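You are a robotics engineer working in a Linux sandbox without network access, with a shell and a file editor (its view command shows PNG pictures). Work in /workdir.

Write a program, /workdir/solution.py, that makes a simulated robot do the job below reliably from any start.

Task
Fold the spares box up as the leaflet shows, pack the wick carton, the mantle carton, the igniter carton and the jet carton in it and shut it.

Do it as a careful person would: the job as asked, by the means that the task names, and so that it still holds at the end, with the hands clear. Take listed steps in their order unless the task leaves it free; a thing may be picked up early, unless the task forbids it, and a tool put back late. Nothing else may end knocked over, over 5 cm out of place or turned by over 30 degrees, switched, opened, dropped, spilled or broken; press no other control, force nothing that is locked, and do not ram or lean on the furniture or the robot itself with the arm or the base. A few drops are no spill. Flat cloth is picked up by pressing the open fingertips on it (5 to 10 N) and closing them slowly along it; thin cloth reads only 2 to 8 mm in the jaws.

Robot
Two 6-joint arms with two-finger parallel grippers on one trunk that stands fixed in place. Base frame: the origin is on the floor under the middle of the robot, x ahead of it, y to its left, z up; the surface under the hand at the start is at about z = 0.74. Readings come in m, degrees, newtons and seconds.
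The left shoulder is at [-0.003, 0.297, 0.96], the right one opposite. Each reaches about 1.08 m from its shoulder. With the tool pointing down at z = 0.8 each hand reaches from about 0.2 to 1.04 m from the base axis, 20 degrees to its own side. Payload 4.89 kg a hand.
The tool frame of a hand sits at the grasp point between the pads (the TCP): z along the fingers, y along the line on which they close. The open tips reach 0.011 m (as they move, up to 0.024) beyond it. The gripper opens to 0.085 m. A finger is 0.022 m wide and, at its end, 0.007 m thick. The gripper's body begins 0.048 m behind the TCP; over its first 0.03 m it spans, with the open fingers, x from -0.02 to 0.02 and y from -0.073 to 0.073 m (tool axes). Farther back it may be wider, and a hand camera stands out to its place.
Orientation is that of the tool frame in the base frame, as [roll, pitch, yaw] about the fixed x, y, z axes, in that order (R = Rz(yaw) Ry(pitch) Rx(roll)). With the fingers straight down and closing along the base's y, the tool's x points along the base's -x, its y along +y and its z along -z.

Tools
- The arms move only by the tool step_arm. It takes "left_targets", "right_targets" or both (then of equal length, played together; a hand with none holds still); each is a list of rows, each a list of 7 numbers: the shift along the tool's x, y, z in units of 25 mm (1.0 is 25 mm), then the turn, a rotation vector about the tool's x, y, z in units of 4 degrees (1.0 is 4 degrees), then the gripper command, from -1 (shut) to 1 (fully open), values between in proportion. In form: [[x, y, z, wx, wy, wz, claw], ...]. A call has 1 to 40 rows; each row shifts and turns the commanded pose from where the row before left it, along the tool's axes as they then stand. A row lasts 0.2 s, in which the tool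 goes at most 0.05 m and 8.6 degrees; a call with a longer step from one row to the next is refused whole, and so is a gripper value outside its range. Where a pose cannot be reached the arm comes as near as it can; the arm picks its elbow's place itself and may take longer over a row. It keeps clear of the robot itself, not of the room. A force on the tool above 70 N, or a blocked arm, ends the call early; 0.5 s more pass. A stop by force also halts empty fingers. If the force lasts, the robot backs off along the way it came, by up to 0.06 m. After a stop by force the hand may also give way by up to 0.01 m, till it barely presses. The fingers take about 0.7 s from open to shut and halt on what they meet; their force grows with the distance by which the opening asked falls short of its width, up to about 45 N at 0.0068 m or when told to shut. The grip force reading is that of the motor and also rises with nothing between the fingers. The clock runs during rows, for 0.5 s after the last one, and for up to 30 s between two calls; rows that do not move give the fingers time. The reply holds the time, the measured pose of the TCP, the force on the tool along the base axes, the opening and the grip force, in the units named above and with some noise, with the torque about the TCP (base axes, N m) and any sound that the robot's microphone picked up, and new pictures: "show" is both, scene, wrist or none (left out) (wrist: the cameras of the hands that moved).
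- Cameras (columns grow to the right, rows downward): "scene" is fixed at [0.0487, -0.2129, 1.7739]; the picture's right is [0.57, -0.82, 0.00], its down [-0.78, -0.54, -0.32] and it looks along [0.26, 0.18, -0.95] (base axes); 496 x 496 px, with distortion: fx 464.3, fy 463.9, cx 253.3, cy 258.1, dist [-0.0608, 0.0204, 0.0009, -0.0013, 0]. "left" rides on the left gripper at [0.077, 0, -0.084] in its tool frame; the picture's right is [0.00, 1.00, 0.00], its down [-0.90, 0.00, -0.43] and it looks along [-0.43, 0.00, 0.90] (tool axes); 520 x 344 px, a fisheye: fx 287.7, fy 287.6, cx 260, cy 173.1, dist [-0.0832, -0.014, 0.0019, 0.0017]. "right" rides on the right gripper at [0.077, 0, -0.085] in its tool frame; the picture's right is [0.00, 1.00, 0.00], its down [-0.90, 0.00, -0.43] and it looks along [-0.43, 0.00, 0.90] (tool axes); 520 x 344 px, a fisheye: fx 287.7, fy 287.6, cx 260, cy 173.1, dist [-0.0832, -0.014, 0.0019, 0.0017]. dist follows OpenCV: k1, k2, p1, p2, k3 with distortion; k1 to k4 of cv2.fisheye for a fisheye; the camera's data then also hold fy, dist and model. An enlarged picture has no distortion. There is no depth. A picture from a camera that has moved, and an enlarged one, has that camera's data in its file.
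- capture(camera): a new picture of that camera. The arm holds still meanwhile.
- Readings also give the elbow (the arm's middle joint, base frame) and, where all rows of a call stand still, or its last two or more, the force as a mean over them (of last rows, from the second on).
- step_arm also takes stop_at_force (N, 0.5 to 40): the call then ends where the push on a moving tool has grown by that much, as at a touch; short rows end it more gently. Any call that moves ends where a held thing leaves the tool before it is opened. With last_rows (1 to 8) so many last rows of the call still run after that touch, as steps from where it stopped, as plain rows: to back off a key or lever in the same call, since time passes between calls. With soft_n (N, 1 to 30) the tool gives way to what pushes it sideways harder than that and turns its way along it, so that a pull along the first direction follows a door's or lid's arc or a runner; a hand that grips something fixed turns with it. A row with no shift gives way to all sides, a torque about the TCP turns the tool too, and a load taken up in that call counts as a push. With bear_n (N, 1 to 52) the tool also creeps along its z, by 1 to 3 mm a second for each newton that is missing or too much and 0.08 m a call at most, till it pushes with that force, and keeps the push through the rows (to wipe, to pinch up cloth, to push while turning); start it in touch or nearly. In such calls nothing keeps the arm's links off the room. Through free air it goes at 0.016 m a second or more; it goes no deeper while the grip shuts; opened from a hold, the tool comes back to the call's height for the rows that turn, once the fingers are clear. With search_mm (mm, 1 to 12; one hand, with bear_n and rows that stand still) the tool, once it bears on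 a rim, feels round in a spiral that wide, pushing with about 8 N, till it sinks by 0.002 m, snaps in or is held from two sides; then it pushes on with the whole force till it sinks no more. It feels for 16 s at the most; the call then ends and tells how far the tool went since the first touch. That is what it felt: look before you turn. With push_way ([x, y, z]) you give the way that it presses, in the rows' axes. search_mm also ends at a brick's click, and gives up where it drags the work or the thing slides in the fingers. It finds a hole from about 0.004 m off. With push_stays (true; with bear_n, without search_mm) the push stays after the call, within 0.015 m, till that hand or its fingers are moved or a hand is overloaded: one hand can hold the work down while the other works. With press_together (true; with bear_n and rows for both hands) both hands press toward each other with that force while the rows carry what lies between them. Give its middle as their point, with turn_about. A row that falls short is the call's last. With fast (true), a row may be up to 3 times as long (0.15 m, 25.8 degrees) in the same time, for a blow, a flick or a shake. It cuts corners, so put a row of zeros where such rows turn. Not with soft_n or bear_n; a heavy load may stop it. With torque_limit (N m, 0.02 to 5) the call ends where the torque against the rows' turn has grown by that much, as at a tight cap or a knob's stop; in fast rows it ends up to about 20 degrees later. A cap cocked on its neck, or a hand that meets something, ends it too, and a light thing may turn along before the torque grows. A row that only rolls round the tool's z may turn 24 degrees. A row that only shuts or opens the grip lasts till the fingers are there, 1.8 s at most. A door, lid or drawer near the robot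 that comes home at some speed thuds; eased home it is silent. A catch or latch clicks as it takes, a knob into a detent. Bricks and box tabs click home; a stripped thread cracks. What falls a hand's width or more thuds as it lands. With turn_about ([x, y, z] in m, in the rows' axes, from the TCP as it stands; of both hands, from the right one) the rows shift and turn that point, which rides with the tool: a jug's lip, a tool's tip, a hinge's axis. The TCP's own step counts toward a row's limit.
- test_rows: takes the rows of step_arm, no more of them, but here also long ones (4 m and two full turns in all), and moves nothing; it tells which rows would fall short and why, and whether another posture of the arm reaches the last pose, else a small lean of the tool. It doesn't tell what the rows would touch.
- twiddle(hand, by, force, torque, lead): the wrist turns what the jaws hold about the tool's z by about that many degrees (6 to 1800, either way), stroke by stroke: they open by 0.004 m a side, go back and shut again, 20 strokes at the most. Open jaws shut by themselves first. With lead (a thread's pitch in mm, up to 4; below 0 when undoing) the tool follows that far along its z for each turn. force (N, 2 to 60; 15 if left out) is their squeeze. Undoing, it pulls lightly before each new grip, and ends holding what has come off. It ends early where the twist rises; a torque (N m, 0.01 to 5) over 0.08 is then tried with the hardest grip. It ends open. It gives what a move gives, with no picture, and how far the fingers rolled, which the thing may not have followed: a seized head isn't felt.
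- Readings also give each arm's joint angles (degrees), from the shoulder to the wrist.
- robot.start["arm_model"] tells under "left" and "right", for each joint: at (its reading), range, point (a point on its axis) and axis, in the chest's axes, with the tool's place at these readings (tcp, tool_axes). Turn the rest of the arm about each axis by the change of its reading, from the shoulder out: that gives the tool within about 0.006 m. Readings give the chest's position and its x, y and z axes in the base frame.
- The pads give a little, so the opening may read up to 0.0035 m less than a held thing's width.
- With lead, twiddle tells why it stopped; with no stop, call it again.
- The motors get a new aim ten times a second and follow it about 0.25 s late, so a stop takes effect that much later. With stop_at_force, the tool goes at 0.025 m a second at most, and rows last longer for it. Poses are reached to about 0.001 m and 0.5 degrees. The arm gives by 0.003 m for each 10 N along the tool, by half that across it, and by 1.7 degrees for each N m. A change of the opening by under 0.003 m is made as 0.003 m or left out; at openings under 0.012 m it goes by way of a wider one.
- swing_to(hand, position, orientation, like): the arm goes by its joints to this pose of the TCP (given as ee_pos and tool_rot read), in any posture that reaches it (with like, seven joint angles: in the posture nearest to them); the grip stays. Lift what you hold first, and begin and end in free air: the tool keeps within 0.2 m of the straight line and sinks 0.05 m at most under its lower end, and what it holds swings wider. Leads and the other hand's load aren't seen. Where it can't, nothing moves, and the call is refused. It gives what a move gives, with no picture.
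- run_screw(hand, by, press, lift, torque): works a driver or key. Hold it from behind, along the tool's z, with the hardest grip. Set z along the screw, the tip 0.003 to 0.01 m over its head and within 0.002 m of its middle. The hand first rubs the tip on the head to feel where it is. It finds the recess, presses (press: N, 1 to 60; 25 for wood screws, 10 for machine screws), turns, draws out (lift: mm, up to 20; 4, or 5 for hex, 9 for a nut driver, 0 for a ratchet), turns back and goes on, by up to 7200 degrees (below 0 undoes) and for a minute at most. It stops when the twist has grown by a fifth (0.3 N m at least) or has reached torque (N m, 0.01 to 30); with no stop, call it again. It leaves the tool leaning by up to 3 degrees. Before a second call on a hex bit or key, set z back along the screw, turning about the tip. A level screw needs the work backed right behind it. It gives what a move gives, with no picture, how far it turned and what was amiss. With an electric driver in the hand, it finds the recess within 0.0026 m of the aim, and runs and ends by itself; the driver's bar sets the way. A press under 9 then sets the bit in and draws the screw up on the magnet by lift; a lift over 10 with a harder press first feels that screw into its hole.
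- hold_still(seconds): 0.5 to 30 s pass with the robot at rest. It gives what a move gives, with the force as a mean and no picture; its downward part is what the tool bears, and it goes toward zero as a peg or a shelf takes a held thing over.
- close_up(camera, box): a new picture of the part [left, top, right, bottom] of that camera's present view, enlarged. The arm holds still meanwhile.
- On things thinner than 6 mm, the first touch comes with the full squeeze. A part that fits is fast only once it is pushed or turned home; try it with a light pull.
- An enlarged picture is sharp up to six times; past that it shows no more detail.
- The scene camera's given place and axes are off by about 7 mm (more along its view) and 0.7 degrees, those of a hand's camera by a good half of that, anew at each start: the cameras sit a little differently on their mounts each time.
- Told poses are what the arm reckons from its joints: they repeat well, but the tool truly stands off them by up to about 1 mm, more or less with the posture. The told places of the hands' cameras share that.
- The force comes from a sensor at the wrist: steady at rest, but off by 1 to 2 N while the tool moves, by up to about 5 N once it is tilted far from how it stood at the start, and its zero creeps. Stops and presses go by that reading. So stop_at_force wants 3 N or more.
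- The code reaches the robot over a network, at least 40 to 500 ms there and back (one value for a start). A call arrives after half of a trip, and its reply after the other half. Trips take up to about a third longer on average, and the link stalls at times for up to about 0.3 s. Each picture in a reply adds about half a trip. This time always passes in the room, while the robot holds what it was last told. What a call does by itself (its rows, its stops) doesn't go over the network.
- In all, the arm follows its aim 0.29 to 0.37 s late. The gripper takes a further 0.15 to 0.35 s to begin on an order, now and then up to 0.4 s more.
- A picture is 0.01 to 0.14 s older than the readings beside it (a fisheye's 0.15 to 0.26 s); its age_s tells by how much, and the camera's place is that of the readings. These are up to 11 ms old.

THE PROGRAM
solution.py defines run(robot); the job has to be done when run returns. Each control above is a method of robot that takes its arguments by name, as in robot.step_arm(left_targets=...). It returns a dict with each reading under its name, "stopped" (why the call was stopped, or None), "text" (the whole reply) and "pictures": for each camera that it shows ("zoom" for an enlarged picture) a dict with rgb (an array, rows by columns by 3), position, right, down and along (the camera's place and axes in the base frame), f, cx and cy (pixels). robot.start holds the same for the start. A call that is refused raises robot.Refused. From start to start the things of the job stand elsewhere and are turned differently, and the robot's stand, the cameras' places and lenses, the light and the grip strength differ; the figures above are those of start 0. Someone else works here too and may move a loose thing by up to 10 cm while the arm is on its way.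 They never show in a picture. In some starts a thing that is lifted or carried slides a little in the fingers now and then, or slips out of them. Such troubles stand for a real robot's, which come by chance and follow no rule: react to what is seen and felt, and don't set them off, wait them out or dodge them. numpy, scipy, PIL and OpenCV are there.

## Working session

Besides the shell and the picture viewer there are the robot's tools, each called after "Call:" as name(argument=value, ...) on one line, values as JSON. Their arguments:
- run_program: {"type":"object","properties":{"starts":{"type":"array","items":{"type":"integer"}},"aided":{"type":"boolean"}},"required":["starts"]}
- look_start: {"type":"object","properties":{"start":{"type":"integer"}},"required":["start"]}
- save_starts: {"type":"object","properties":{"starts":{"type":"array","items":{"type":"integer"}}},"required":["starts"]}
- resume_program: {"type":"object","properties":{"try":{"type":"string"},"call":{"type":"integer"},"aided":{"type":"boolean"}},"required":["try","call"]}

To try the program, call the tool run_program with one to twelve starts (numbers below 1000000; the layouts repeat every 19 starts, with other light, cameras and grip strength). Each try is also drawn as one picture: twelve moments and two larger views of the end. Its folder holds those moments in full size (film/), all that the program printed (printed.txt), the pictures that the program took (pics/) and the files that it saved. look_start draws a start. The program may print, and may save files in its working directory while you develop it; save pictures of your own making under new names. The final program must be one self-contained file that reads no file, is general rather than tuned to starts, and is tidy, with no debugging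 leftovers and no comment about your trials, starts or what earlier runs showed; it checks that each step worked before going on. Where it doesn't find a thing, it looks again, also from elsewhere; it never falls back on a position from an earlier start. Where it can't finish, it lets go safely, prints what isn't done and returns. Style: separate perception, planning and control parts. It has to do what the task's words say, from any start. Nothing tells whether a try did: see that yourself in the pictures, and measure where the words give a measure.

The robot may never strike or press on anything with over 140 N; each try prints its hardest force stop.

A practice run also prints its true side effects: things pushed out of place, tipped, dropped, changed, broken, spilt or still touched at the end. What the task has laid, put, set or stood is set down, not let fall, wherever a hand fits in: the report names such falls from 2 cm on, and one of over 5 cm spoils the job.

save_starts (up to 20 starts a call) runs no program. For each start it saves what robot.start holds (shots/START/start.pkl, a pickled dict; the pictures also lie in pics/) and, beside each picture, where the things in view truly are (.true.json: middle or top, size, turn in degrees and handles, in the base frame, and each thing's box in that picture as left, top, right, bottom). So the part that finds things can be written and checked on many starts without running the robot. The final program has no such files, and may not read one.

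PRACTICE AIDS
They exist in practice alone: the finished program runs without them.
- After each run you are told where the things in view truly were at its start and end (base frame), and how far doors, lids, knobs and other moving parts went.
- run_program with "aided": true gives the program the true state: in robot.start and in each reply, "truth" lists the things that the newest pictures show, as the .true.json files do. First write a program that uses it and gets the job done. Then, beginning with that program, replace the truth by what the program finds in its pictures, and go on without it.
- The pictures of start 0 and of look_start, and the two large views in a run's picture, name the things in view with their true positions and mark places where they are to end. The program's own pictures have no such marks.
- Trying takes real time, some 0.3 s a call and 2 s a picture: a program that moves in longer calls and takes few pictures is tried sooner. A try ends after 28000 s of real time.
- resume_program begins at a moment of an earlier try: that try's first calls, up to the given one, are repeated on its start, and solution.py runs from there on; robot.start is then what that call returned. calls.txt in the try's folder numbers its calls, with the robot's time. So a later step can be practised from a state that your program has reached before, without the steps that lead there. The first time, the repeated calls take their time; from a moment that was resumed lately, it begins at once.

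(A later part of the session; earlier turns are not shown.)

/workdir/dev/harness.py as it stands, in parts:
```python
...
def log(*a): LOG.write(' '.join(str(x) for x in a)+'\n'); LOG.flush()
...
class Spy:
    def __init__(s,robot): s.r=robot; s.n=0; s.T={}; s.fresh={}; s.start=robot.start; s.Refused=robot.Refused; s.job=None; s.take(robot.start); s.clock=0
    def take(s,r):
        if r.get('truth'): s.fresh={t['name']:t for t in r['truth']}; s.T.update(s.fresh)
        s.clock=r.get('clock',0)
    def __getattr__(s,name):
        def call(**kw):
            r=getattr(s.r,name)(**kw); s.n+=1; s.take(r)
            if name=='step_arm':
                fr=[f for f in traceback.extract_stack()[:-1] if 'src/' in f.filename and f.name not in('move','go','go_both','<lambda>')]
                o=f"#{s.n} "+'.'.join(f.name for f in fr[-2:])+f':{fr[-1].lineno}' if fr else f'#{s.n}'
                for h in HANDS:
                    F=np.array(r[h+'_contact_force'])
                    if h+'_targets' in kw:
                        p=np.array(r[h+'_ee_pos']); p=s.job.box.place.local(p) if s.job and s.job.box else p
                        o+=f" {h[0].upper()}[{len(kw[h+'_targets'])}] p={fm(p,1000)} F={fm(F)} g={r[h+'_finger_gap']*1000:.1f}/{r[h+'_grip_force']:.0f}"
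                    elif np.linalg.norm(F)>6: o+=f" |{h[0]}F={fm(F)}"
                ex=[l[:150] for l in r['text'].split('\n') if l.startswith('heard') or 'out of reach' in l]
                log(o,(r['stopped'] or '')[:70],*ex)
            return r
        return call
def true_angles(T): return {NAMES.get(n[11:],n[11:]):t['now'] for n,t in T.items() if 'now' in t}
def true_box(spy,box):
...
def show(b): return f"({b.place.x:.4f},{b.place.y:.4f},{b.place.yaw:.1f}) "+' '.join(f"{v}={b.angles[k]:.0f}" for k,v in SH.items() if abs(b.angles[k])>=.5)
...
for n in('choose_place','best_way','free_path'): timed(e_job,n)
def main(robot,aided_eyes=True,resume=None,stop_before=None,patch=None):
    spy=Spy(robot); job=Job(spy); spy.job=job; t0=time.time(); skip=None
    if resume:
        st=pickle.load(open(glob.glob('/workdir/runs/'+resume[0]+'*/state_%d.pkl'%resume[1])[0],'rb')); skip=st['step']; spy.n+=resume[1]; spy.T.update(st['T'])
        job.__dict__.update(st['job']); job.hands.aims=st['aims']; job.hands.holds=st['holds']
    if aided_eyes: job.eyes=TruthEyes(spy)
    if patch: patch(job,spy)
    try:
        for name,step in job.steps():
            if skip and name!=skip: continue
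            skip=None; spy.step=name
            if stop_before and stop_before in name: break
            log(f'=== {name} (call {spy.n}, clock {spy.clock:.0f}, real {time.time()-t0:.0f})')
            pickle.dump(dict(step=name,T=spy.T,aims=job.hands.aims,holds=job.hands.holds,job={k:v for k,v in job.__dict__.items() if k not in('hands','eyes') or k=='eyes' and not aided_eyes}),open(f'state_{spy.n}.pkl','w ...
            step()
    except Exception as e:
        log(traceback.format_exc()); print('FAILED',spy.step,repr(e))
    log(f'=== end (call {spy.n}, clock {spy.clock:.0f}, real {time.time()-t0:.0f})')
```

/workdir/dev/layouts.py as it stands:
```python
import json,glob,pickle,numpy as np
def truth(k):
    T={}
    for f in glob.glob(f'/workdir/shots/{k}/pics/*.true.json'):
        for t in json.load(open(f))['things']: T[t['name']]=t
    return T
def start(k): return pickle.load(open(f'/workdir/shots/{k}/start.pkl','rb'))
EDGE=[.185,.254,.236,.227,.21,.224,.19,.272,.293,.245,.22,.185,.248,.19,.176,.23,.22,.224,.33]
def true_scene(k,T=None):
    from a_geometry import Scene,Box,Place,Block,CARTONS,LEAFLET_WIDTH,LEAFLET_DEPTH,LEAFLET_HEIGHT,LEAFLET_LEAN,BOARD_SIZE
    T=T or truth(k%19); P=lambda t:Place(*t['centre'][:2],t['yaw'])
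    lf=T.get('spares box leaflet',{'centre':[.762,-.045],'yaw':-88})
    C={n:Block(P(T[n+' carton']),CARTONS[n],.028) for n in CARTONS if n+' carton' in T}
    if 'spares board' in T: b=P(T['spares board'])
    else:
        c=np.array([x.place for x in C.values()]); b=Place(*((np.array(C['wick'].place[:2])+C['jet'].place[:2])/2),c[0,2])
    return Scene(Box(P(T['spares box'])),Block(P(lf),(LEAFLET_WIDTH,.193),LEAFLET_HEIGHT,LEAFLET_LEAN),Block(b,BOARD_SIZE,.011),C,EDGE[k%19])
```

```bash
cd /workdir; python - <<'E'
import re
s=open('dev/harness.py').read()
s=s.replace("""            r=getattr(s.r,name)(**kw); s.n+=1; s.take(r)
""","""            watch=name=='step_arm' and any(f.name in s.watch for f in traceback.extract_stack()[-4:])
            r=getattr(s.r,name)(**kw,**({'show':'both'} if watch else {})); s.n+=1; s.take(r)
""")
s=s.replace("""                log(o,(r['stopped'] or '')[:70],*ex)
""","""                log(o,(r['stopped'] or '')[:70],*ex)
                if watch: b=true_box(s,s.job.box); log('       seen',show(b))
""")
s=s.replace("s.job=None; s.take(robot.start); s.clock=0","s.job=None; s.clock=0; s.take(robot.start); s.watch=()")
s=s.replace("s.clock=r.get('clock',0)","s.clock=r.get('clock',s.clock)")
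s=s.replace("def main(robot,aided_eyes=True,resume=None,stop_before=None,patch=None):\n    spy=Spy(robot);","def main(robot,aided_eyes=True,resume=None,stop_before=None,patch=None,watch=()):\n    spy=Spy(robot); spy.watch=watch;")
open('dev/harness.py','w').write(s)
E
cat > solution.py <<'E'
import sys; sys.path.insert(0,'/workdir/dev')
import harness
def run(robot): harness.main(robot,watch=('shut',))
E
```

```text
(no output)
```

Call:
run_program(starts=[6,11,14], aided=true)

```text
start 6: the program ran to its end; ended at 397 s after 135 calls; force stops 1, the hardest at 70 N; side effects: spares box is still touched; spares box inner is still touched; picture: runs/042_start6/film.png
truly, at the start (base frame, m): spares box middle [0.357, 0.179, 0.741], turned 14.0 degrees; wick carton middle [0.278, -0.15, 0.759], turned 74.0 degrees; spares box inside top [0.356, 0.181, 0.743], turned 14.0 degrees; mantle carton middle [0.342, -0.168, 0.759], turned 74.0 degrees; igniter carton middle [0.412, -0.187, 0.759], turned 74.0 degrees; jet carton middle [0.477, -0.205, 0.759], turned 75.0 degrees; spares box leaflet middle [0.681, 0.022, 0.873], turned -85.0 degrees; spares box right side middle [0.465, 0.207, 0.741], turned to 0.0 degrees (shut 90.0, open 0.0); spares box right back ear middle [0.436, 0.32, 0.741], turned to 0.0 degrees (shut 90.0, open 0.0); spares board middle [0.379, -0.178, 0.745], turned 74.0 degrees; spares box right front ear middle [0.494, 0.092, 0.741], turned to 0.0 degrees (shut 90.0, open 0.0); spares box right lid wing middle [0.398, 0.429, 0.741], turned to 0.0 degrees (shut 90.0, open 0.0)
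truly, at the end (base frame, m): spares box middle [0.452, 0.274, 0.741], turned -22.0 degrees; wick carton middle [0.278, -0.15, 0.759], turned 74.0 degrees; spares box inside top [0.453, 0.275, 0.743], turned -22.0 degrees; mantle carton middle [0.342, -0.168, 0.759], turned 74.0 degrees; igniter carton middle [0.412, -0.187, 0.759], turned 74.0 degrees; jet carton middle [0.477, -0.205, 0.759], turned 75.0 degrees; spares box wall top middle [0.416, 0.185, 0.782], turned to 90.3 degrees (shut 90.0, open 0.0); spares box inner wall middle [0.423, 0.203, 0.771], turned to 39.0 degrees (shut 90.0, open 0.0); spares box front wall middle [0.415, 0.183, 0.762], turned to 86.2 degrees (shut 90.0, open 0.0); spares box back wall middle [0.496, 0.382, 0.742], turned to 0.1 degrees (shut 90.0, open 0.0); spares box left front ear middle [0.356, 0.212, 0.762], turned to 89.3 degrees (shut 90.0, open 0.0); spares box left back ear middle [0.425, 0.389, 0.761], turned to 82.4 degrees (shut 90.0, open 0.0); spares box right back ear middle [0.551, 0.337, 0.761], turned to 83.4 degrees (shut 90.0, open 0.0); spares box left side middle [0.367, 0.308, 0.762], turned to 90.4 degrees (shut 90.0, open 0.0); spares box right side middle [0.537, 0.24, 0.762], turned to 90.4 degrees (shut 90.0, open 0.0); spares box lid middle [0.538, 0.486, 0.742], turned to -0.1 degrees (shut 90.0, open 0.0)
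truly, parts that move: spares box right side turns from 90 (shut) to 0 (open) degrees: 0 at the start, 0 to 159.3 on the way, 90.4 at the end; spares box right back ear turns from 90 (shut) to 0 (open) degrees: 0 at the start, -74.6 to 143.9 on the way, 83.4 at the end; spares box right front ear turns from 90 (shut) to 0 (open) degrees: 0 at the start, -74.7 to 143.8 on the way, 89.3 at the end; spares box right lid wing turns from 90 (shut) to 0 (open) degrees: 0 at the start, 0 to 0 on the way, 0 at the end; spares box lid turns from 90 (shut) to 0 (open) degrees: 0 at the start, -0.1 to 0 on the way, -0.1 at the end; spares box lid flap turns from 90 (shut) to 0 (open) degrees: 0 at the start, 0 to 0 on the way, 0 at the end; spares box back wall turns from 90 (shut) to 0 (open) degrees: -0 at the start, -0 to 0.2 on the way, 0.1 at the end; spares box inner wall turns from 90 (shut) to 0 (open) degrees: 0 at the start, 0 to 46.5 on the way, 39 at the end
FAILED fold the front wall Trouble('stopped in row 11 (right hand): the force on the tool passed its limit at 70 N (the readings are from after the stop); the commanded pose is now the measured one')

start 11: the program ran to its end; ended at 920 s after 333 calls; force stops 0; side effects: none; picture: runs/042_start11/film.png
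truly, at the start (base frame, m): spares box middle [0.368, 0.261, 0.741], turned 16.0 degrees; wick carton middle [0.383, -0.035, 0.759], turned -2.0 degrees; spares box inside top [0.368, 0.262, 0.743], turned 16.0 degrees; mantle carton middle [0.38, -0.102, 0.759], turned -2.0 degrees; igniter carton middle [0.378, -0.174, 0.759], turned -2.0 degrees; jet carton middle [0.376, -0.242, 0.759], turned -2.0 degrees; spares board middle [0.379, -0.14, 0.745], turned -2.0 degrees; spares box leaflet middle [0.656, 0.062, 0.873], turned -93.0 degrees; spares box right side middle [0.476, 0.291, 0.741], turned to 0.0 degrees (shut 90.0, open 0.0); spares box right front ear middle [0.508, 0.177, 0.741], turned to 0.0 degrees (shut 90.0, open 0.0); spares box right back ear middle [0.443, 0.403, 0.741], turned to 0.0 degrees (shut 90.0, open 0.0); spares box inner wall middle [0.413, 0.103, 0.741], turned to 0.0 degrees (shut 90.0, open 0.0); spares box front wall middle [0.4, 0.148, 0.741], turned to -0.0 degrees (shut 90.0, open 0.0); spares box wall top middle [0.407, 0.125, 0.741], turned to 0.0 degrees (shut 90.0, open 0.0); spares box back wall middle [0.336, 0.373, 0.741], turned to -0.0 degrees (shut 90.0, open 0.0)
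truly, at the end (base frame, m): spares box middle [0.356, 0.195, 0.741], turned 4.0 degrees; spares box inside top [0.356, 0.197, 0.743], turned 4.0 degrees; spares box right back ear middle [0.419, 0.293, 0.762], turned to 90.0 degrees (shut 90.0, open 0.0); spares box back wall middle [0.35, 0.291, 0.762], turned to 90.6 degrees (shut 90.0, open 0.0); spares box right lid wing middle [0.444, 0.203, 0.763], turned to 87.2 degrees (shut 90.0, open 0.0); spares box right side middle [0.448, 0.201, 0.762], turned to 89.2 degrees (shut 90.0, open 0.0); spares board middle [0.379, -0.14, 0.745], turned -2.0 degrees; spares box lid middle [0.356, 0.2, 0.778], turned to 91.6 degrees (shut 90.0, open 0.0)
truly, parts that move: spares box right side turns from 90 (shut) to 0 (open) degrees: 0 at the start, 0 to 159.6 on the way, 89.2 at the end; spares box right front ear turns from 90 (shut) to 0 (open) degrees: 0 at the start, -75.5 to 144.4 on the way, 89.5 at the end; spares box right back ear turns from 90 (shut) to 0 (open) degrees: 0 at the start, -75.5 to 143.7 on the way, 90 at the end; spares box inner wall turns from 90 (shut) to 0 (open) degrees: 0 at the start, 0 to 108.9 on the way, 87.4 at the end; spares box front wall turns from 90 (shut) to 0 (open) degrees: -0 at the start, -0 to 90.7 on the way, 89.3 at the end; spares box wall top turns from 90 (shut) to 0 (open) degrees: 0 at the start, 0 to 97.8 on the way, 91.6 at the end; spares box back wall turns from 90 (shut) to 0 (open) degrees: -0 at the start, -0.5 to 90.6 on the way, 90.6 at the end; spares box right lid wing turns from 90 (shut) to 0 (open) degrees: 0 at the start, 0 to 99.5 on the way, 87.2 at the end

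start 14: the program ran to its end; ended at 1008 s after 333 calls; force stops 0; side effects: none; picture: runs/042_start14/film.png
truly, at the start (base frame, m): spares box middle [0.369, 0.282, 0.741], turned -47.0 degrees; wick carton middle [0.349, 0.009, 0.759], turned -1.0 degrees; spares box inside top [0.371, 0.283, 0.743], turned -47.0 degrees; mantle carton middle [0.348, -0.058, 0.759], turned -1.0 degrees; igniter carton middle [0.346, -0.13, 0.759], turned -1.0 degrees; jet carton middle [0.344, -0.198, 0.759], turned -1.0 degrees; spares box right lid wing middle [0.609, 0.364, 0.741], turned to 0.0 degrees (shut 90.0, open 0.0); spares box lid middle [0.537, 0.437, 0.741], turned to 0.0 degrees (shut 90.0, open 0.0); spares box right back ear middle [0.531, 0.279, 0.741], turned to 0.0 degrees (shut 90.0, open 0.0); spares box leaflet middle [0.656, 0.017, 0.873], turned -90.0 degrees; spares box lid flap middle [0.616, 0.51, 0.741], turned to 0.0 degrees (shut 90.0, open 0.0); spares box back wall middle [0.455, 0.361, 0.741], turned to -0.0 degrees (shut 90.0, open 0.0); spares box left lid wing middle [0.47, 0.514, 0.741], turned to 0.0 degrees (shut 90.0, open 0.0); spares board middle [0.347, -0.096, 0.745], turned -1.0 degrees; spares box right side middle [0.446, 0.199, 0.741], turned to 0.0 degrees (shut 90.0, open 0.0); spares box left back ear middle [0.379, 0.443, 0.741], turned to 0.0 degrees (shut 90.0, open 0.0)
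truly, at the end (base frame, m): spares box middle [0.422, 0.356, 0.741], turned 28.0 degrees; spares box inside top [0.421, 0.358, 0.743], turned 28.0 degrees; spares box right back ear middle [0.439, 0.471, 0.762], turned to 90.0 degrees (shut 90.0, open 0.0); spares box right lid wing middle [0.499, 0.399, 0.767], turned to 87.1 degrees (shut 90.0, open 0.0); spares box right side middle [0.503, 0.399, 0.762], turned to 89.2 degrees (shut 90.0, open 0.0); spares box lid middle [0.42, 0.36, 0.783], turned to 88.9 degrees (shut 90.0, open 0.0); spares box back wall middle [0.377, 0.441, 0.762], turned to 90.6 degrees (shut 90.0, open 0.0); spares box wall top middle [0.466, 0.273, 0.782], turned to 91.5 degrees (shut 90.0, open 0.0); spares box lid flap middle [0.461, 0.282, 0.768], turned to 100.8 degrees (shut 90.0, open 0.0); spares box inner wall middle [0.464, 0.277, 0.762], turned to 87.4 degrees (shut 90.0, open 0.0); spares box front wall middle [0.468, 0.271, 0.762], turned to 89.3 degrees (shut 90.0, open 0.0); spares box left lid wing middle [0.344, 0.316, 0.767], turned to 87.1 degrees (shut 90.0, open 0.0); spares box left side middle [0.341, 0.313, 0.762], turned to 89.2 degrees (shut 90.0, open 0.0)
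truly, parts that move: spares box right lid wing turns from 90 (shut) to 0 (open) degrees: 0 at the start, 0 to 99.6 on the way, 87.1 at the end; spares box lid turns from 90 (shut) to 0 (open) degrees: 0 at the start, -1.5 to 89 on the way, 88.9 at the end; spares box right back ear turns from 90 (shut) to 0 (open) degrees: 0 at the start, -74.7 to 142.4 on the way, 90 at the end; spares box lid flap turns from 90 (shut) to 0 (open) degrees: 0 at the start, 0 to 172 on the way, 100.8 at the end; spares box back wall turns from 90 (shut) to 0 (open) degrees: -0 at the start, -0.2 to 90.6 on the way, 90.6 at the end; spares box left lid wing turns from 90 (shut) to 0 (open) degrees: 0 at the start, 0 to 95.7 on the way, 87.1 at the end; spares box right side turns from 90 (shut) to 0 (open) degrees: 0 at the start, 0 to 159.3 on the way, 89.2 at the end; spares box left back ear turns from 90 (shut) to 0 (open) degrees: 0 at the start, -77.5 to 143.8 on the way, 89.3 at the end
```

```bash
cd /workdir; for d in runs/04[2-4]*; do echo $d; grep -E '===|TRUE|PLACE|Trouble|Error' $d/log.txt | cut -c1-170; done
```

```text
runs/042_start11
=== find the things (call 1, clock 1, real 0)
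=== fold the right side (call 22, clock 49, real 40)
     TRUE (0.3683,0.2609,15.9)  moved (0.1,0.1) 
     TRUE (0.3680,0.2607,16.2) RS=94 RF=-42 RB=-42 moved (0.9,-0.1) 
=== fold the left side (call 43, clock 105, real 125)
   PLACE left side (439.9,240.0) -10.0 room 2 5s
   PLACE left side (483.1,405.3) -31.5 room 25 2s
     TRUE (0.3678,0.2607,16.2) RS=94 RF=-42 RB=-42 moved (-0.1,0.0) 
     TRUE (0.4835,0.4051,-31.6) RS=90 RF=-42 RB=-42 moved (0.5,0.0) 
     TRUE (0.4838,0.4054,-31.6) RS=90 RF=-42 RB=-42 moved (0.1,0.4) 
     TRUE (0.4854,0.4050,-32.2) RS=90 LS=94 RF=-42 LF=-43 RB=-42 LB=-43 moved (0.5,0.5) 
=== fold the left back ear (call 79, clock 207, real 267)
     TRUE (0.4853,0.4052,-32.2) RS=90 LS=94 RF=-42 LF=-43 RB=-42 LB=-43 moved (-0.2,0.1) 
     TRUE (0.4860,0.4047,-32.5) RS=90 LS=88 RF=-42 LF=-43 RB=-42 LB=84 moved (0.8,-0.1) 
=== fold the right back ear (call 96, clock 245, real 319)
     TRUE (0.4859,0.4049,-32.6) RS=88 LS=88 RF=-42 LF=-43 RB=83 LB=84 moved (-0.2,0.2) 
=== fold the left front ear (call 103, clock 267, real 353)
   PLACE left front ear (411.3,277.7) -7.5 room 26 2s
     TRUE (0.4860,0.4050,-32.6) RS=88 LS=88 RF=-42 LF=-43 RB=83 LB=84 moved (0.1,0.2) 
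     TRUE (0.4113,0.2773,-7.4) RS=90 LS=88 RF=-42 LF=-43 RB=83 LB=84 moved (0.1,-0.4) 
     TRUE (0.4114,0.2774,-7.4) RS=90 LS=88 RF=-42 LF=-43 RB=83 LB=84 moved (0.1,0.1) 
     TRUE (0.4116,0.2773,-7.5) RS=90 LS=87 RF=-42 LF=83 RB=83 LB=84 moved (0.1,-0.0) 
=== fold the right front ear (call 132, clock 353, real 466)
     TRUE (0.4117,0.2774,-7.5) RS=89 LS=87 RF=84 LF=83 RB=83 LB=84 moved (0.2,0.1) 
=== fold the front wall (call 139, clock 376, real 501)
     TRUE (0.4125,0.2793,-7.9) RS=90 LS=90 RF=90 LF=90 RB=83 LB=84 FW=89 WT=94 IW=85 moved (0.5,-0.1) 
=== fold the back wall, the wings and the flap (call 164, clock 439, real 603)
   PLACE lid panels (443.7,235.8) -10.1 room 15 3s
     TRUE (0.4125,0.2792,-7.9) RS=90 LS=90 RF=90 LF=90 RB=83 LB=84 FW=89 WT=94 IW=85 moved (0.0,-0.1) 
     TRUE (0.4439,0.2359,-10.1) RS=90 LS=90 RF=90 LF=90 RB=83 LB=84 FW=89 WT=94 IW=85 moved (0.2,0.1) 
     TRUE (0.4440,0.2360,-10.1) RS=90 LS=90 RF=90 LF=90 RB=83 LB=84 FW=89 WT=94 IW=85 moved (0.0,0.2) 
     TRUE (0.4440,0.2365,-10.1) RS=90 LS=90 RF=90 LF=90 RB=83 LB=84 FW=89 WT=94 IW=86 BW=30 moved (-0.0,0.4) 
     TRUE (0.4440,0.2365,-10.1) RS=90 LS=90 RF=90 LF=90 RB=83 LB=84 FW=89 WT=94 IW=86 BW=30 moved (-0.0,0.0) 
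     TRUE (0.4435,0.2369,-10.9) RS=90 LS=90 RF=90 LF=90 RB=83 LB=84 FW=89 WT=94 IW=86 BW=30 LW=51 moved (-2.5,0.4) 
     TRUE (0.4450,0.2375,-10.2) RS=90 LS=90 RF=90 LF=90 RB=83 LB=84 FW=89 WT=94 IW=86 BW=30 LW=51 RW=52 moved (2.7,0.8) 
     TRUE (0.4443,0.2374,-10.4) RS=90 LS=90 RF=90 LF=90 RB=83 LB=84 FW=89 WT=94 IW=86 BW=30 FL=102 LW=51 RW=52 moved (-0.7,0.3) 
     TRUE (0.4442,0.2373,-10.5) RS=90 LS=90 RF=90 LF=90 RB=83 LB=84 FW=89 WT=93 IW=86 BW=30 LID=-1 FL=101 LW=51 RW=52 moved (-0.1,-0.2) STALE
=== pack the igniter carton (call 256, clock 707, real 986)
=== pack the wick carton (call 266, clock 732, real 1009)
=== pack the mantle carton (call 276, clock 755, real 1032)
=== pack the jet carton (call 286, clock 778, real 1054)
=== shut the lid (call 296, clock 802, real 1078)
   PLACE shut (353.9,177.3) 5.8 room 25 1s
     TRUE (0.4442,0.2373,-10.5) RS=90 LS=90 RF=90 LF=90 RB=83 LB=84 FW=89 WT=93 IW=86 BW=30 LID=-1 FL=101 LW=51 RW=52 moved (0.0,0.0) 
     TRUE (0.3536,0.1759,5.6) RS=90 LS=90 RF=90 LF=90 RB=83 LB=84 FW=89 WT=93 IW=86 BW=29 LID=-1 FL=101 LW=51 RW=52 moved (-0.4,-1.3) 
     TRUE (0.3536,0.1759,5.6) RS=90 LS=90 RF=90 LF=90 RB=83 LB=84 FW=89 WT=93 IW=86 BW=29 LID=-1 FL=101 LW=51 RW=52 moved (0.0,0.0) 
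     TRUE (0.3564,0.1951,3.8) RS=89 LS=89 RF=90 LF=90 RB=90 LB=84 FW=89 WT=92 IW=87 BW=91 LID=92 FL=101 LW=87 RW=87 moved (4.6,18.8) 
=== end (call 333, clock 920, real 1274)
runs/042_start14
=== find the things (call 1, clock 1, real 0)
=== fold the right side (call 22, clock 51, real 43)
     TRUE (0.3697,0.2818,-47.2)  moved (0.0,0.2) 
     TRUE (0.3686,0.2831,-47.7) RS=94 RF=-35 RB=-41 moved (-0.2,0.1) STALE
=== fold the left side (call 45, clock 121, real 156)
   PLACE left side (490.3,418.3) -15.4 room 7 5s
   PLACE left side (458.3,346.8) -48.1 room 25 2s
     TRUE (0.3687,0.2832,-47.9) RS=94 RF=-41 RB=-41 moved (0.0,0.1) 
     TRUE (0.4576,0.3470,-47.8) RS=90 RF=-41 RB=-41 moved (-0.6,-0.4) 
     TRUE (0.4576,0.3471,-47.8) RS=90 RF=-41 RB=-41 moved (-0.1,0.1) 
     TRUE (0.4588,0.3464,-48.3) RS=90 LS=94 RF=-41 LF=-43 RB=-41 LB=-43 moved (-0.3,0.4) 
=== fold the left back ear (call 82, clock 236, real 328)
     TRUE (0.4590,0.3464,-48.3) RS=90 LS=94 RF=-41 LF=-43 RB=-41 LB=-43 moved (0.1,0.1) 
     TRUE (0.4595,0.3454,-48.7) RS=90 LS=88 RF=-41 LF=-43 RB=-41 LB=84 moved (1.1,-0.3) 
=== fold the right back ear (call 99, clock 280, real 395)
     TRUE (0.4594,0.3456,-48.7) RS=87 LS=88 RF=-41 LF=-43 RB=83 LB=84 moved (-0.2,0.1) 
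=== fold the left front ear (call 106, clock 306, real 439)
   PLACE left front ear (368.9,299.3) 16.3 room 22 3s
     TRUE (0.4594,0.3456,-48.7) RS=87 LS=88 RF=-41 LF=-43 RB=83 LB=84 moved (0.0,-0.0) 
     TRUE (0.3694,0.3001,16.0) RS=90 LS=88 RF=-41 LF=-43 RB=83 LB=84 moved (0.8,0.6) 
     TRUE (0.3695,0.3002,16.0) RS=90 LS=88 RF=-41 LF=-43 RB=83 LB=84 moved (0.1,0.0) 
     TRUE (0.3697,0.3001,15.9) RS=90 LS=89 RF=-41 LF=84 RB=83 LB=84 moved (0.1,-0.1) 
=== fold the right front ear (call 134, clock 399, real 561)
     TRUE (0.3698,0.3000,15.9) RS=89 LS=89 RF=84 LF=84 RB=83 LB=84 moved (0.1,-0.1) 
=== fold the front wall (call 141, clock 422, real 601)
     TRUE (0.3698,0.3012,15.7) RS=90 LS=90 RF=90 LF=90 RB=83 LB=84 FW=89 WT=94 IW=85 moved (0.3,-0.8) 
=== fold the back wall, the wings and the flap (call 165, clock 490, real 720)
   PLACE lid panels (419.8,196.8) -16.3 room 15 4s
     TRUE (0.3698,0.3012,15.7) RS=90 LS=90 RF=90 LF=90 RB=83 LB=84 FW=89 WT=94 IW=85 moved (-0.0,-0.0) 
     TRUE (0.4198,0.1973,-16.4) RS=90 LS=90 RF=90 LF=90 RB=83 LB=84 FW=89 WT=94 IW=85 moved (-0.1,0.5) 
     TRUE (0.4199,0.1973,-16.4) RS=90 LS=90 RF=90 LF=90 RB=83 LB=84 FW=89 WT=94 IW=85 moved (0.0,0.1) 
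     TRUE (0.4198,0.1978,-16.5) RS=90 LS=90 RF=90 LF=90 RB=83 LB=84 FW=89 WT=94 IW=85 BW=31 moved (-0.2,0.4) 
     TRUE (0.4198,0.1978,-16.5) RS=90 LS=90 RF=90 LF=90 RB=83 LB=84 FW=89 WT=94 IW=85 BW=31 moved (-0.0,0.0) 
     TRUE (0.4201,0.1981,-16.9) RS=90 LS=90 RF=90 LF=90 RB=83 LB=84 FW=89 WT=94 IW=85 BW=31 LW=52 moved (-1.8,0.3) 
     TRUE (0.4207,0.1986,-16.4) RS=90 LS=90 RF=90 LF=90 RB=83 LB=84 FW=89 WT=94 IW=86 BW=31 LW=52 RW=52 moved (2.2,0.7) 
     TRUE (0.4201,0.1980,-16.7) RS=90 LS=90 RF=90 LF=90 RB=83 LB=84 FW=89 WT=94 IW=86 BW=31 FL=102 LW=52 RW=52 moved (-0.4,0.6) 
     TRUE (0.4201,0.1973,-16.7) RS=90 LS=90 RF=90 LF=90 RB=83 LB=83 FW=89 WT=94 IW=86 BW=28 LID=-1 FL=101 LW=52 RW=52 moved (0.3,-0.7) 
=== pack the igniter carton (call 256, clock 780, real 1137)
=== pack the wick carton (call 266, clock 806, real 1166)
=== pack the mantle carton (call 276, clock 830, real 1194)
=== pack the jet carton (call 286, clock 854, real 1218)
=== shut the lid (call 296, clock 880, real 1247)
   PLACE shut (437.7,322.7) 27.3 room 27 1s
     TRUE (0.4201,0.1973,-16.7) RS=90 LS=90 RF=90 LF=90 RB=83 LB=83 FW=89 WT=94 IW=86 BW=28 LID=-1 FL=101 LW=52 RW=52 moved (-0.0,0.0) 
     TRUE (0.4377,0.3226,27.1) RS=90 LS=90 RF=90 LF=90 RB=83 LB=83 FW=89 WT=94 IW=86 BW=28 LID=-1 FL=101 LW=52 RW=52 moved (-0.1,-0.2) 
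     TRUE (0.4377,0.3226,27.1) RS=90 LS=90 RF=90 LF=90 RB=83 LB=83 FW=89 WT=94 IW=86 BW=28 LID=-1 FL=101 LW=52 RW=52 moved (0.0,0.0) 
     TRUE (0.4221,0.3558,28.0) RS=89 LS=89 RF=90 LF=90 RB=90 LB=83 FW=89 WT=92 IW=87 BW=91 LID=89 FL=101 LW=87 RW=87 moved (1.2,36.7) 
=== end (call 333, clock 1008, real 1467)
runs/042_start6
=== find the things (call 1, clock 1, real 0)
=== fold the right side (call 26, clock 60, real 53)
     TRUE (0.3568,0.1797,14.3)  moved (0.4,0.0) 
     TRUE (0.3565,0.1799,14.6) RS=94 RF=-42 RB=-42 moved (0.5,0.3) 
=== fold the left side (call 47, clock 117, real 145)
     TRUE (0.3589,0.1800,13.8) RS=94 LS=94 RF=-41 LF=-43 RB=-41 LB=-43 moved (-0.2,-0.5) 
=== fold the left back ear (call 62, clock 164, real 224)
   PLACE left back ear (447.8,268.3) -21.6 room 25 5s
     TRUE (0.3589,0.1802,13.8) RS=94 LS=94 RF=-41 LF=-43 RB=-41 LB=-43 moved (0.0,0.2) 
     TRUE (0.4480,0.2680,-21.7) RS=94 LS=90 RF=-41 LF=-43 RB=-41 LB=-43 moved (0.3,-0.3) 
     TRUE (0.4483,0.2681,-21.6) RS=94 LS=90 RF=-41 LF=-43 RB=-41 LB=-43 moved (0.3,0.2) 
     TRUE (0.4484,0.2681,-21.6) RS=94 LS=88 RF=-41 LF=-43 RB=-41 LB=82 moved (0.1,0.1) 
=== fold the right back ear (call 89, clock 248, real 340)
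     TRUE (0.4483,0.2681,-21.6) RS=88 LS=88 RF=-41 LF=-43 RB=84 LB=82 moved (-0.1,-0.1) 
=== fold the left front ear (call 96, clock 273, real 381)
     TRUE (0.4488,0.2683,-21.6) RS=88 LS=88 RF=-41 LF=-43 RB=84 LB=82 moved (0.3,0.4) 
     TRUE (0.4490,0.2683,-21.7) RS=88 LS=88 RF=-41 LF=83 RB=84 LB=82 moved (0.2,0.1) 
=== fold the right front ear (call 115, clock 332, real 468)
     TRUE (0.4490,0.2681,-21.8) RS=89 LS=88 RF=84 LF=83 RB=84 LB=82 moved (0.1,-0.2) 
=== fold the front wall (call 122, clock 354, real 503)
    raise Trouble(stop)
a_geometry.Trouble: stopped in row 11 (right hand): the force on the tool passed its limit at 70 N (the readings are from after the stop); the commanded pose is now the m
=== end (call 135, clock 396, real 575)
```

```bash
cd /workdir; for s in 042_start6 042_start11 042_start14 041_start1; do echo $s; awk '/=== fold the front wall/,/=== (fold the back|end)/' runs/$s/log.txt | grep -v '^ *File\|^    [a-z~^]' | cut -c1-200; done
```

```text
042_start6
=== fold the front wall (call 122, clock 354, real 503)
   WAY 0 room 100
#123 fold_front.travel:37 |lF=(-2.2,3.0,41.2) R[16] p=(1.7,-204.5,102.5) F=(-0.3,0.2,0.3) g=29.5/0 
#124 fold_front.lever_up:129 |lF=(-2.4,2.4,41.2) R[2] p=(1.1,-202.6,52.3) F=(-0.2,0.4,0.5) g=29.5/0 
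#125 lever_up.approach:95 |lF=(-2.1,2.7,41.1) R[3] p=(0.5,-202.1,25.5) F=(-0.4,0.4,0.7) g=29.5/0 
#126 fold_front.lever_up:132 |lF=(-2.1,2.8,40.7) R[4] p=(1.5,-202.0,23.5) F=(-2.2,-1.2,7.5) g=29.9/1 
#127 fold_front.lever_up:136 |lF=(-1.9,3.0,40.4) R[5] p=(1.6,-195.0,23.5) F=(-2.2,-5.0,4.9) g=29.9/0 
#128 fold_front.lever_up:136 |lF=(-2.0,3.3,40.3) R[3] p=(1.6,-194.6,23.6) F=(-4.4,-8.6,6.0) g=29.5/0 
#129 fold_front.lever_up:143 |lF=(-1.3,5.0,40.4) R[40] p=(-9.6,-173.8,67.7) F=(-0.1,-5.1,1.4) g=29.5/0 
#130 fold_front.lever_up:143 |lF=(-1.2,4.9,40.3) R[14] p=(-9.4,-160.5,81.5) F=(-0.3,-4.8,2.7) g=29.5/0 
#131 fold_front:190 |lF=(-1.2,4.9,40.5) R[34] p=(-0.0,-76.7,68.4) F=(-0.8,-2.8,4.5) g=29.9/0 
#132 fold_front:191 |lF=(-0.9,4.7,40.2) R[14] p=(-0.6,-84.1,66.3) F=(-0.5,0.4,3.3) g=32.8/1 
#133 fold_front:192 |lF=(-2.9,7.3,9.1) R[11] p=(0.2,-90.6,56.2) F=(-0.3,0.2,10.6) g=33.5/10 stopped in row 11 (right hand): the force on the tool passed its limit
#134 fold_front.after_stop:86 L[6] p=(0.7,60.6,27.6) F=(-0.8,3.4,4.2) g=0.0/34 stopped in row 4 (right hand): the held thing left the tool; the comma
#135 fold_front.after_stop:86 L[6] p=(0.7,60.3,27.0) F=(1.8,10.2,39.4) g=0.0/34 
Traceback (most recent call last):
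a_geometry.Trouble: stopped in row 11 (right hand): the force on the tool passed its limit at 70 N (the readings are from after the stop); the commanded pose is now the measured one

=== end (call 135, clock 396, real 575)
042_start11
=== fold the front wall (call 139, clock 376, real 501)
   WAY 1 room 47
#140 fold_front.travel:37 |lF=(-2.4,-0.2,37.2) R[16] p=(2.5,-203.5,102.1) F=(0.3,0.5,0.1) g=30.4/0 
#141 fold_front.lever_up:129 |lF=(-2.1,0.0,36.7) R[2] p=(0.6,-202.4,51.5) F=(0.0,-0.5,0.0) g=30.4/0 
#142 lever_up.approach:95 |lF=(-2.4,-0.5,36.8) R[3] p=(0.6,-203.0,24.6) F=(0.0,0.1,-0.3) g=30.4/0 
#143 fold_front.lever_up:132 |lF=(-2.2,-0.3,36.7) R[3] p=(1.0,-202.6,23.1) F=(-1.6,-2.5,6.4) g=30.4/1 
#144 fold_front.lever_up:136 |lF=(-2.5,0.2,36.8) R[5] p=(1.2,-194.9,23.3) F=(-0.8,-6.9,1.0) g=30.0/0 
#145 fold_front.lever_up:136 |lF=(-2.4,0.3,36.8) R[3] p=(1.3,-194.8,23.3) F=(-1.1,-7.5,1.2) g=30.0/0 
#146 fold_front.lever_up:136 |lF=(-2.3,0.9,36.5) R[3] p=(1.3,-194.4,23.4) F=(-1.8,-10.6,2.0) g=30.0/0 
#147 fold_front.lever_up:143 |lF=(-2.6,3.7,36.1) R[40] p=(-9.3,-173.2,68.4) F=(0.7,-6.1,1.1) g=30.0/0 
#148 fold_front.lever_up:143 |lF=(-2.5,3.4,36.6) R[14] p=(-10.0,-160.7,81.7) F=(1.2,-3.3,0.3) g=30.0/0 
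#149 fold_front:190 |lF=(-2.4,3.4,36.3) R[35] p=(-0.1,-77.0,69.9) F=(0.7,-2.3,4.5) g=30.4/0 
#150 fold_front:191 |lF=(-2.3,3.1,36.1) R[14] p=(-0.6,-84.1,67.3) F=(-1.6,0.5,2.7) g=33.5/0 
#151 fold_front:192 |lF=(-2.0,3.3,36.7) R[11] p=(-0.2,-83.9,36.2) F=(0.2,1.5,4.2) g=34.1/1 
#152 fold_front:193 |lF=(-2.0,3.0,36.3) R[6] p=(0.0,-86.2,33.2) F=(-0.8,-0.4,3.0) g=25.6/4 
#153 fold_front:195 |lF=(-2.3,3.4,36.3) R[3] p=(0.2,-89.5,33.5) F=(0.5,-2.7,-2.7) g=20.0/23 
#154 fold_front:195 |lF=(-2.0,3.6,36.4) R[3] p=(0.1,-93.8,34.7) F=(-0.8,-9.1,-4.8) g=9.6/18 
#155 fold_front:198 |lF=(-2.2,3.9,36.2) R[4] p=(0.2,-94.0,34.7) F=(-0.4,-5.4,-1.9) g=9.6/23 
#156 fold_front.grip:90 |lF=(-2.2,3.4,36.4) R[5] p=(-0.2,-94.4,35.0) F=(0.2,0.2,-0.7) g=30.4/0 
#157 fold_front.lift_off:118 |lF=(-2.2,3.6,36.5) R[6] p=(-0.5,-93.7,96.1) F=(0.1,0.0,-0.5) g=30.4/0 
#158 fold_front.grip:90 |lF=(-1.9,3.2,36.4) R[5] p=(-0.8,-94.0,96.3) F=(0.0,0.2,-0.3) g=0.0/21 
#159 fold_front:203 |lF=(-2.0,3.4,36.6) R[3] p=(-0.1,-92.1,77.9) F=(0.2,-0.1,0.3) g=0.0/21 
#160 fold_front:204 R[3] p=(0.5,-90.3,66.7) F=(-0.3,-0.2,2.1) g=0.0/21 stopped in row 2 (right hand): the force on the tool changed by as muc heard: click, click
#161 fold_front.after_stop:86 L[5] p=(5.9,56.2,26.8) F=(-0.1,1.2,39.1) g=0.0/19 
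#162 rise.lift_off:118 |lF=(0.0,1.0,39.3) R[5] p=(0.3,-91.3,99.5) F=(0.1,0.4,-0.9) g=0.0/22 
#163 view.travel:37 |lF=(-0.1,0.9,38.9) R[11] p=(18.0,41.6,324.8) F=(0.4,-0.1,-0.5) g=85.2/0 
     TRUE (0.4125,0.2793,-7.9) RS=90 LS=90 RF=90 LF=90 RB=83 LB=84 FW=89 WT=94 IW=85 moved (0.5,-0.1) 
=== fold the back wall, the wings and the flap (call 164, clock 439, real 603)
042_start14
=== fold the front wall (call 141, clock 422, real 601)
   WAY 1 room 25
#142 fold_front.travel:37 |lF=(-1.0,0.6,40.4) R[16] p=(1.7,-204.4,103.4) F=(0.5,0.6,-0.2) g=30.0/0 
#143 fold_front.lever_up:129 |lF=(-1.0,0.2,40.3) R[2] p=(0.3,-202.2,52.1) F=(0.2,0.2,-0.4) g=30.0/0 
#144 lever_up.approach:95 |lF=(-0.7,0.7,40.6) R[3] p=(0.9,-202.6,24.8) F=(0.2,-0.1,0.2) g=30.0/0 
#145 fold_front.lever_up:132 |lF=(-0.5,0.4,39.6) R[4] p=(1.2,-202.2,23.5) F=(-1.1,-2.4,6.5) g=30.0/1 
#146 fold_front.lever_up:136 |lF=(-0.8,0.9,40.1) R[5] p=(0.7,-194.9,23.7) F=(2.3,-5.6,3.2) g=30.0/0 
#147 fold_front.lever_up:136 |lF=(-0.7,1.3,39.9) R[3] p=(0.9,-194.6,23.7) F=(3.4,-11.1,4.0) g=30.0/0 
#148 fold_front.lever_up:143 |lF=(-1.7,3.0,39.8) R[40] p=(-10.0,-173.8,68.2) F=(3.4,-4.9,0.1) g=29.6/0 
#149 fold_front.lever_up:143 |lF=(-1.3,3.1,40.0) R[14] p=(-10.5,-160.5,81.3) F=(2.4,-3.7,0.6) g=29.6/0 
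#150 fold_front:190 |lF=(-1.3,3.2,40.2) R[35] p=(-0.3,-76.8,69.1) F=(0.6,-2.9,3.9) g=30.0/0 
#151 fold_front:191 |lF=(-1.4,2.6,40.2) R[15] p=(-1.2,-84.9,66.9) F=(-1.3,0.0,3.0) g=33.1/1 
#152 fold_front:192 |lF=(-1.2,2.8,40.0) R[11] p=(-0.6,-84.0,35.6) F=(-0.5,1.7,4.9) g=33.1/1 
#153 fold_front:193 |lF=(-1.0,3.1,40.0) R[6] p=(-0.4,-86.9,33.4) F=(1.1,-1.5,4.8) g=24.7/5 
#154 fold_front:195 |lF=(-1.1,2.7,39.9) R[3] p=(-0.4,-90.3,33.7) F=(0.3,-6.5,1.3) g=18.6/31 
#155 fold_front:195 |lF=(-1.5,3.2,39.8) R[3] p=(-0.4,-94.0,34.6) F=(2.9,-7.7,-3.5) g=9.1/30 
#156 fold_front:198 |lF=(-1.6,3.3,40.1) R[4] p=(-0.4,-94.1,34.6) F=(2.4,-4.0,1.1) g=9.1/31 
#157 fold_front.grip:90 |lF=(-1.2,3.2,40.2) R[5] p=(-0.8,-94.4,34.8) F=(0.0,0.1,0.3) g=30.0/0 
#158 fold_front.lift_off:118 |lF=(-1.7,3.0,40.1) R[6] p=(-1.8,-94.4,95.5) F=(0.5,0.0,0.1) g=30.0/0 
#159 fold_front.grip:90 |lF=(-1.1,2.8,40.1) R[5] p=(-1.4,-94.0,95.7) F=(0.8,-0.2,-0.1) g=0.0/29 
#160 fold_front:203 |lF=(-1.3,3.1,40.1) R[3] p=(0.4,-91.9,77.2) F=(0.0,0.0,0.4) g=0.0/28 
#161 fold_front:204 |lF=(-1.3,-1.2,6.8) R[3] p=(0.9,-90.2,67.0) F=(0.7,-0.1,1.9) g=0.0/29 stopped in row 3 (right hand): the force on the tool changed by as muc heard: click, click
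#162 fold_front.after_stop:86 L[5] p=(5.2,56.6,26.9) F=(-3.4,3.5,39.6) g=0.0/28 
#163 rise.lift_off:118 |lF=(-3.4,3.3,39.7) R[5] p=(-0.1,-90.4,99.6) F=(0.4,0.4,-0.3) g=0.0/28 
#164 view.travel:37 |lF=(-1.0,2.2,39.3) R[9] p=(8.9,30.9,255.0) F=(0.6,0.3,0.2) g=85.1/0 
     TRUE (0.3698,0.3012,15.7) RS=90 LS=90 RF=90 LF=90 RB=83 LB=84 FW=89 WT=94 IW=85 moved (0.3,-0.8) 
=== fold the back wall, the wings and the flap (call 165, clock 490, real 720)
041_start1
=== fold the front wall (call 111, clock 0, real 408)
   WAY 0 room 50
#112 fold_front.travel:37 |lF=(-0.4,-3.8,39.0) R[16] p=(1.1,-204.0,101.0) F=(-0.3,0.5,0.2) g=29.6/0 
#113 fold_front.lever_up:129 |lF=(-0.2,-4.0,39.4) R[2] p=(0.6,-202.9,51.7) F=(-0.6,-0.6,0.2) g=29.6/0 
#114 lever_up.approach:95 |lF=(-0.2,-3.8,39.0) R[3] p=(0.2,-202.1,25.2) F=(0.1,-0.2,0.7) g=29.6/0 
#115 fold_front.lever_up:132 |lF=(0.0,-3.8,38.7) R[4] p=(1.1,-202.5,22.7) F=(-2.2,-0.1,5.8) g=30.0/1 
#116 fold_front.lever_up:136 |lF=(0.1,-3.9,38.8) R[5] p=(1.6,-195.6,22.8) F=(-0.2,-4.7,4.0) g=29.6/0 
#117 fold_front.lever_up:136 |lF=(-0.1,-3.0,38.6) R[3] p=(1.6,-195.2,22.9) F=(0.1,-10.6,4.7) g=29.6/0 
#118 fold_front.lever_up:143 |lF=(-2.4,0.4,39.5) R[40] p=(-8.8,-174.0,67.8) F=(0.2,-6.6,2.4) g=29.6/0 
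#119 fold_front.lever_up:143 |lF=(-2.0,0.3,39.5) R[14] p=(-9.0,-161.2,80.8) F=(0.7,-4.8,2.5) g=29.6/0 
#120 fold_front:190 |lF=(-1.6,0.0,39.1) R[34] p=(0.8,-77.0,69.1) F=(-0.8,-3.1,4.1) g=30.0/0 
#121 fold_front:191 |lF=(-1.7,-0.2,39.1) R[15] p=(0.3,-85.5,66.0) F=(-2.0,0.3,3.0) g=32.8/0 
#122 fold_front:192 |lF=(-1.4,-0.3,39.2) R[11] p=(1.3,-85.2,35.1) F=(-0.3,1.8,4.9) g=33.2/1 
#123 fold_front:193 |lF=(-1.6,-0.4,39.4) R[6] p=(1.1,-86.5,31.8) F=(-0.9,3.2,1.9) g=25.2/2 
#124 fold_front:195 |lF=(-2.0,-0.1,39.4) R[3] p=(1.1,-93.2,32.8) F=(1.3,-7.8,-1.1) g=11.6/16 
#125 fold_front:198 |lF=(-1.8,0.0,39.4) R[5] p=(1.0,-94.1,32.5) F=(1.1,-2.3,-2.0) g=9.2/30 
#126 fold_front.grip:90 |lF=(-1.7,-0.3,39.4) R[5] p=(0.5,-94.2,32.7) F=(-0.3,0.2,0.0) g=30.0/0 
#127 fold_front.lift_off:118 |lF=(-1.6,-0.3,39.4) R[6] p=(1.4,-95.2,92.4) F=(-0.4,0.0,-0.4) g=30.0/0 
#128 fold_front.grip:90 |lF=(-1.4,-0.4,39.5) R[5] p=(1.4,-94.1,92.6) F=(0.0,0.0,-0.4) g=0.0/22 
#129 fold_front:203 |lF=(-1.5,-0.4,39.2) R[3] p=(0.4,-91.7,78.0) F=(-0.4,-0.2,0.8) g=0.0/22 
#130 fold_front:204 |lF=(-1.1,-3.4,5.6) R[3] p=(0.7,-90.8,66.1) F=(-1.1,-0.9,3.1) g=0.0/22 stopped in row 2 (right hand): the force on the tool changed by as muc heard: click, click
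#131 fold_front.after_stop:86 L[5] p=(0.3,59.0,26.8) F=(-2.5,-0.7,39.0) g=0.0/20 
#132 rise.lift_off:118 |lF=(-2.9,-0.6,39.5) R[5] p=(-0.0,-90.8,99.6) F=(-0.2,0.0,-0.1) g=0.0/23 
#133 view.travel:37 |lF=(-2.4,-1.3,39.0) R[9] p=(11.2,46.3,254.8) F=(-0.8,0.0,-0.1) g=85.3/0 
     TRUE (0.4475,0.1591,3.7) RS=90 LS=90 RF=90 LF=90 RB=84 LB=83 FW=89 WT=94 IW=85 moved (0.2,-0.3) 
=== fold the back wall, the wings and the flap (call 134, clock 0, real 521)
```

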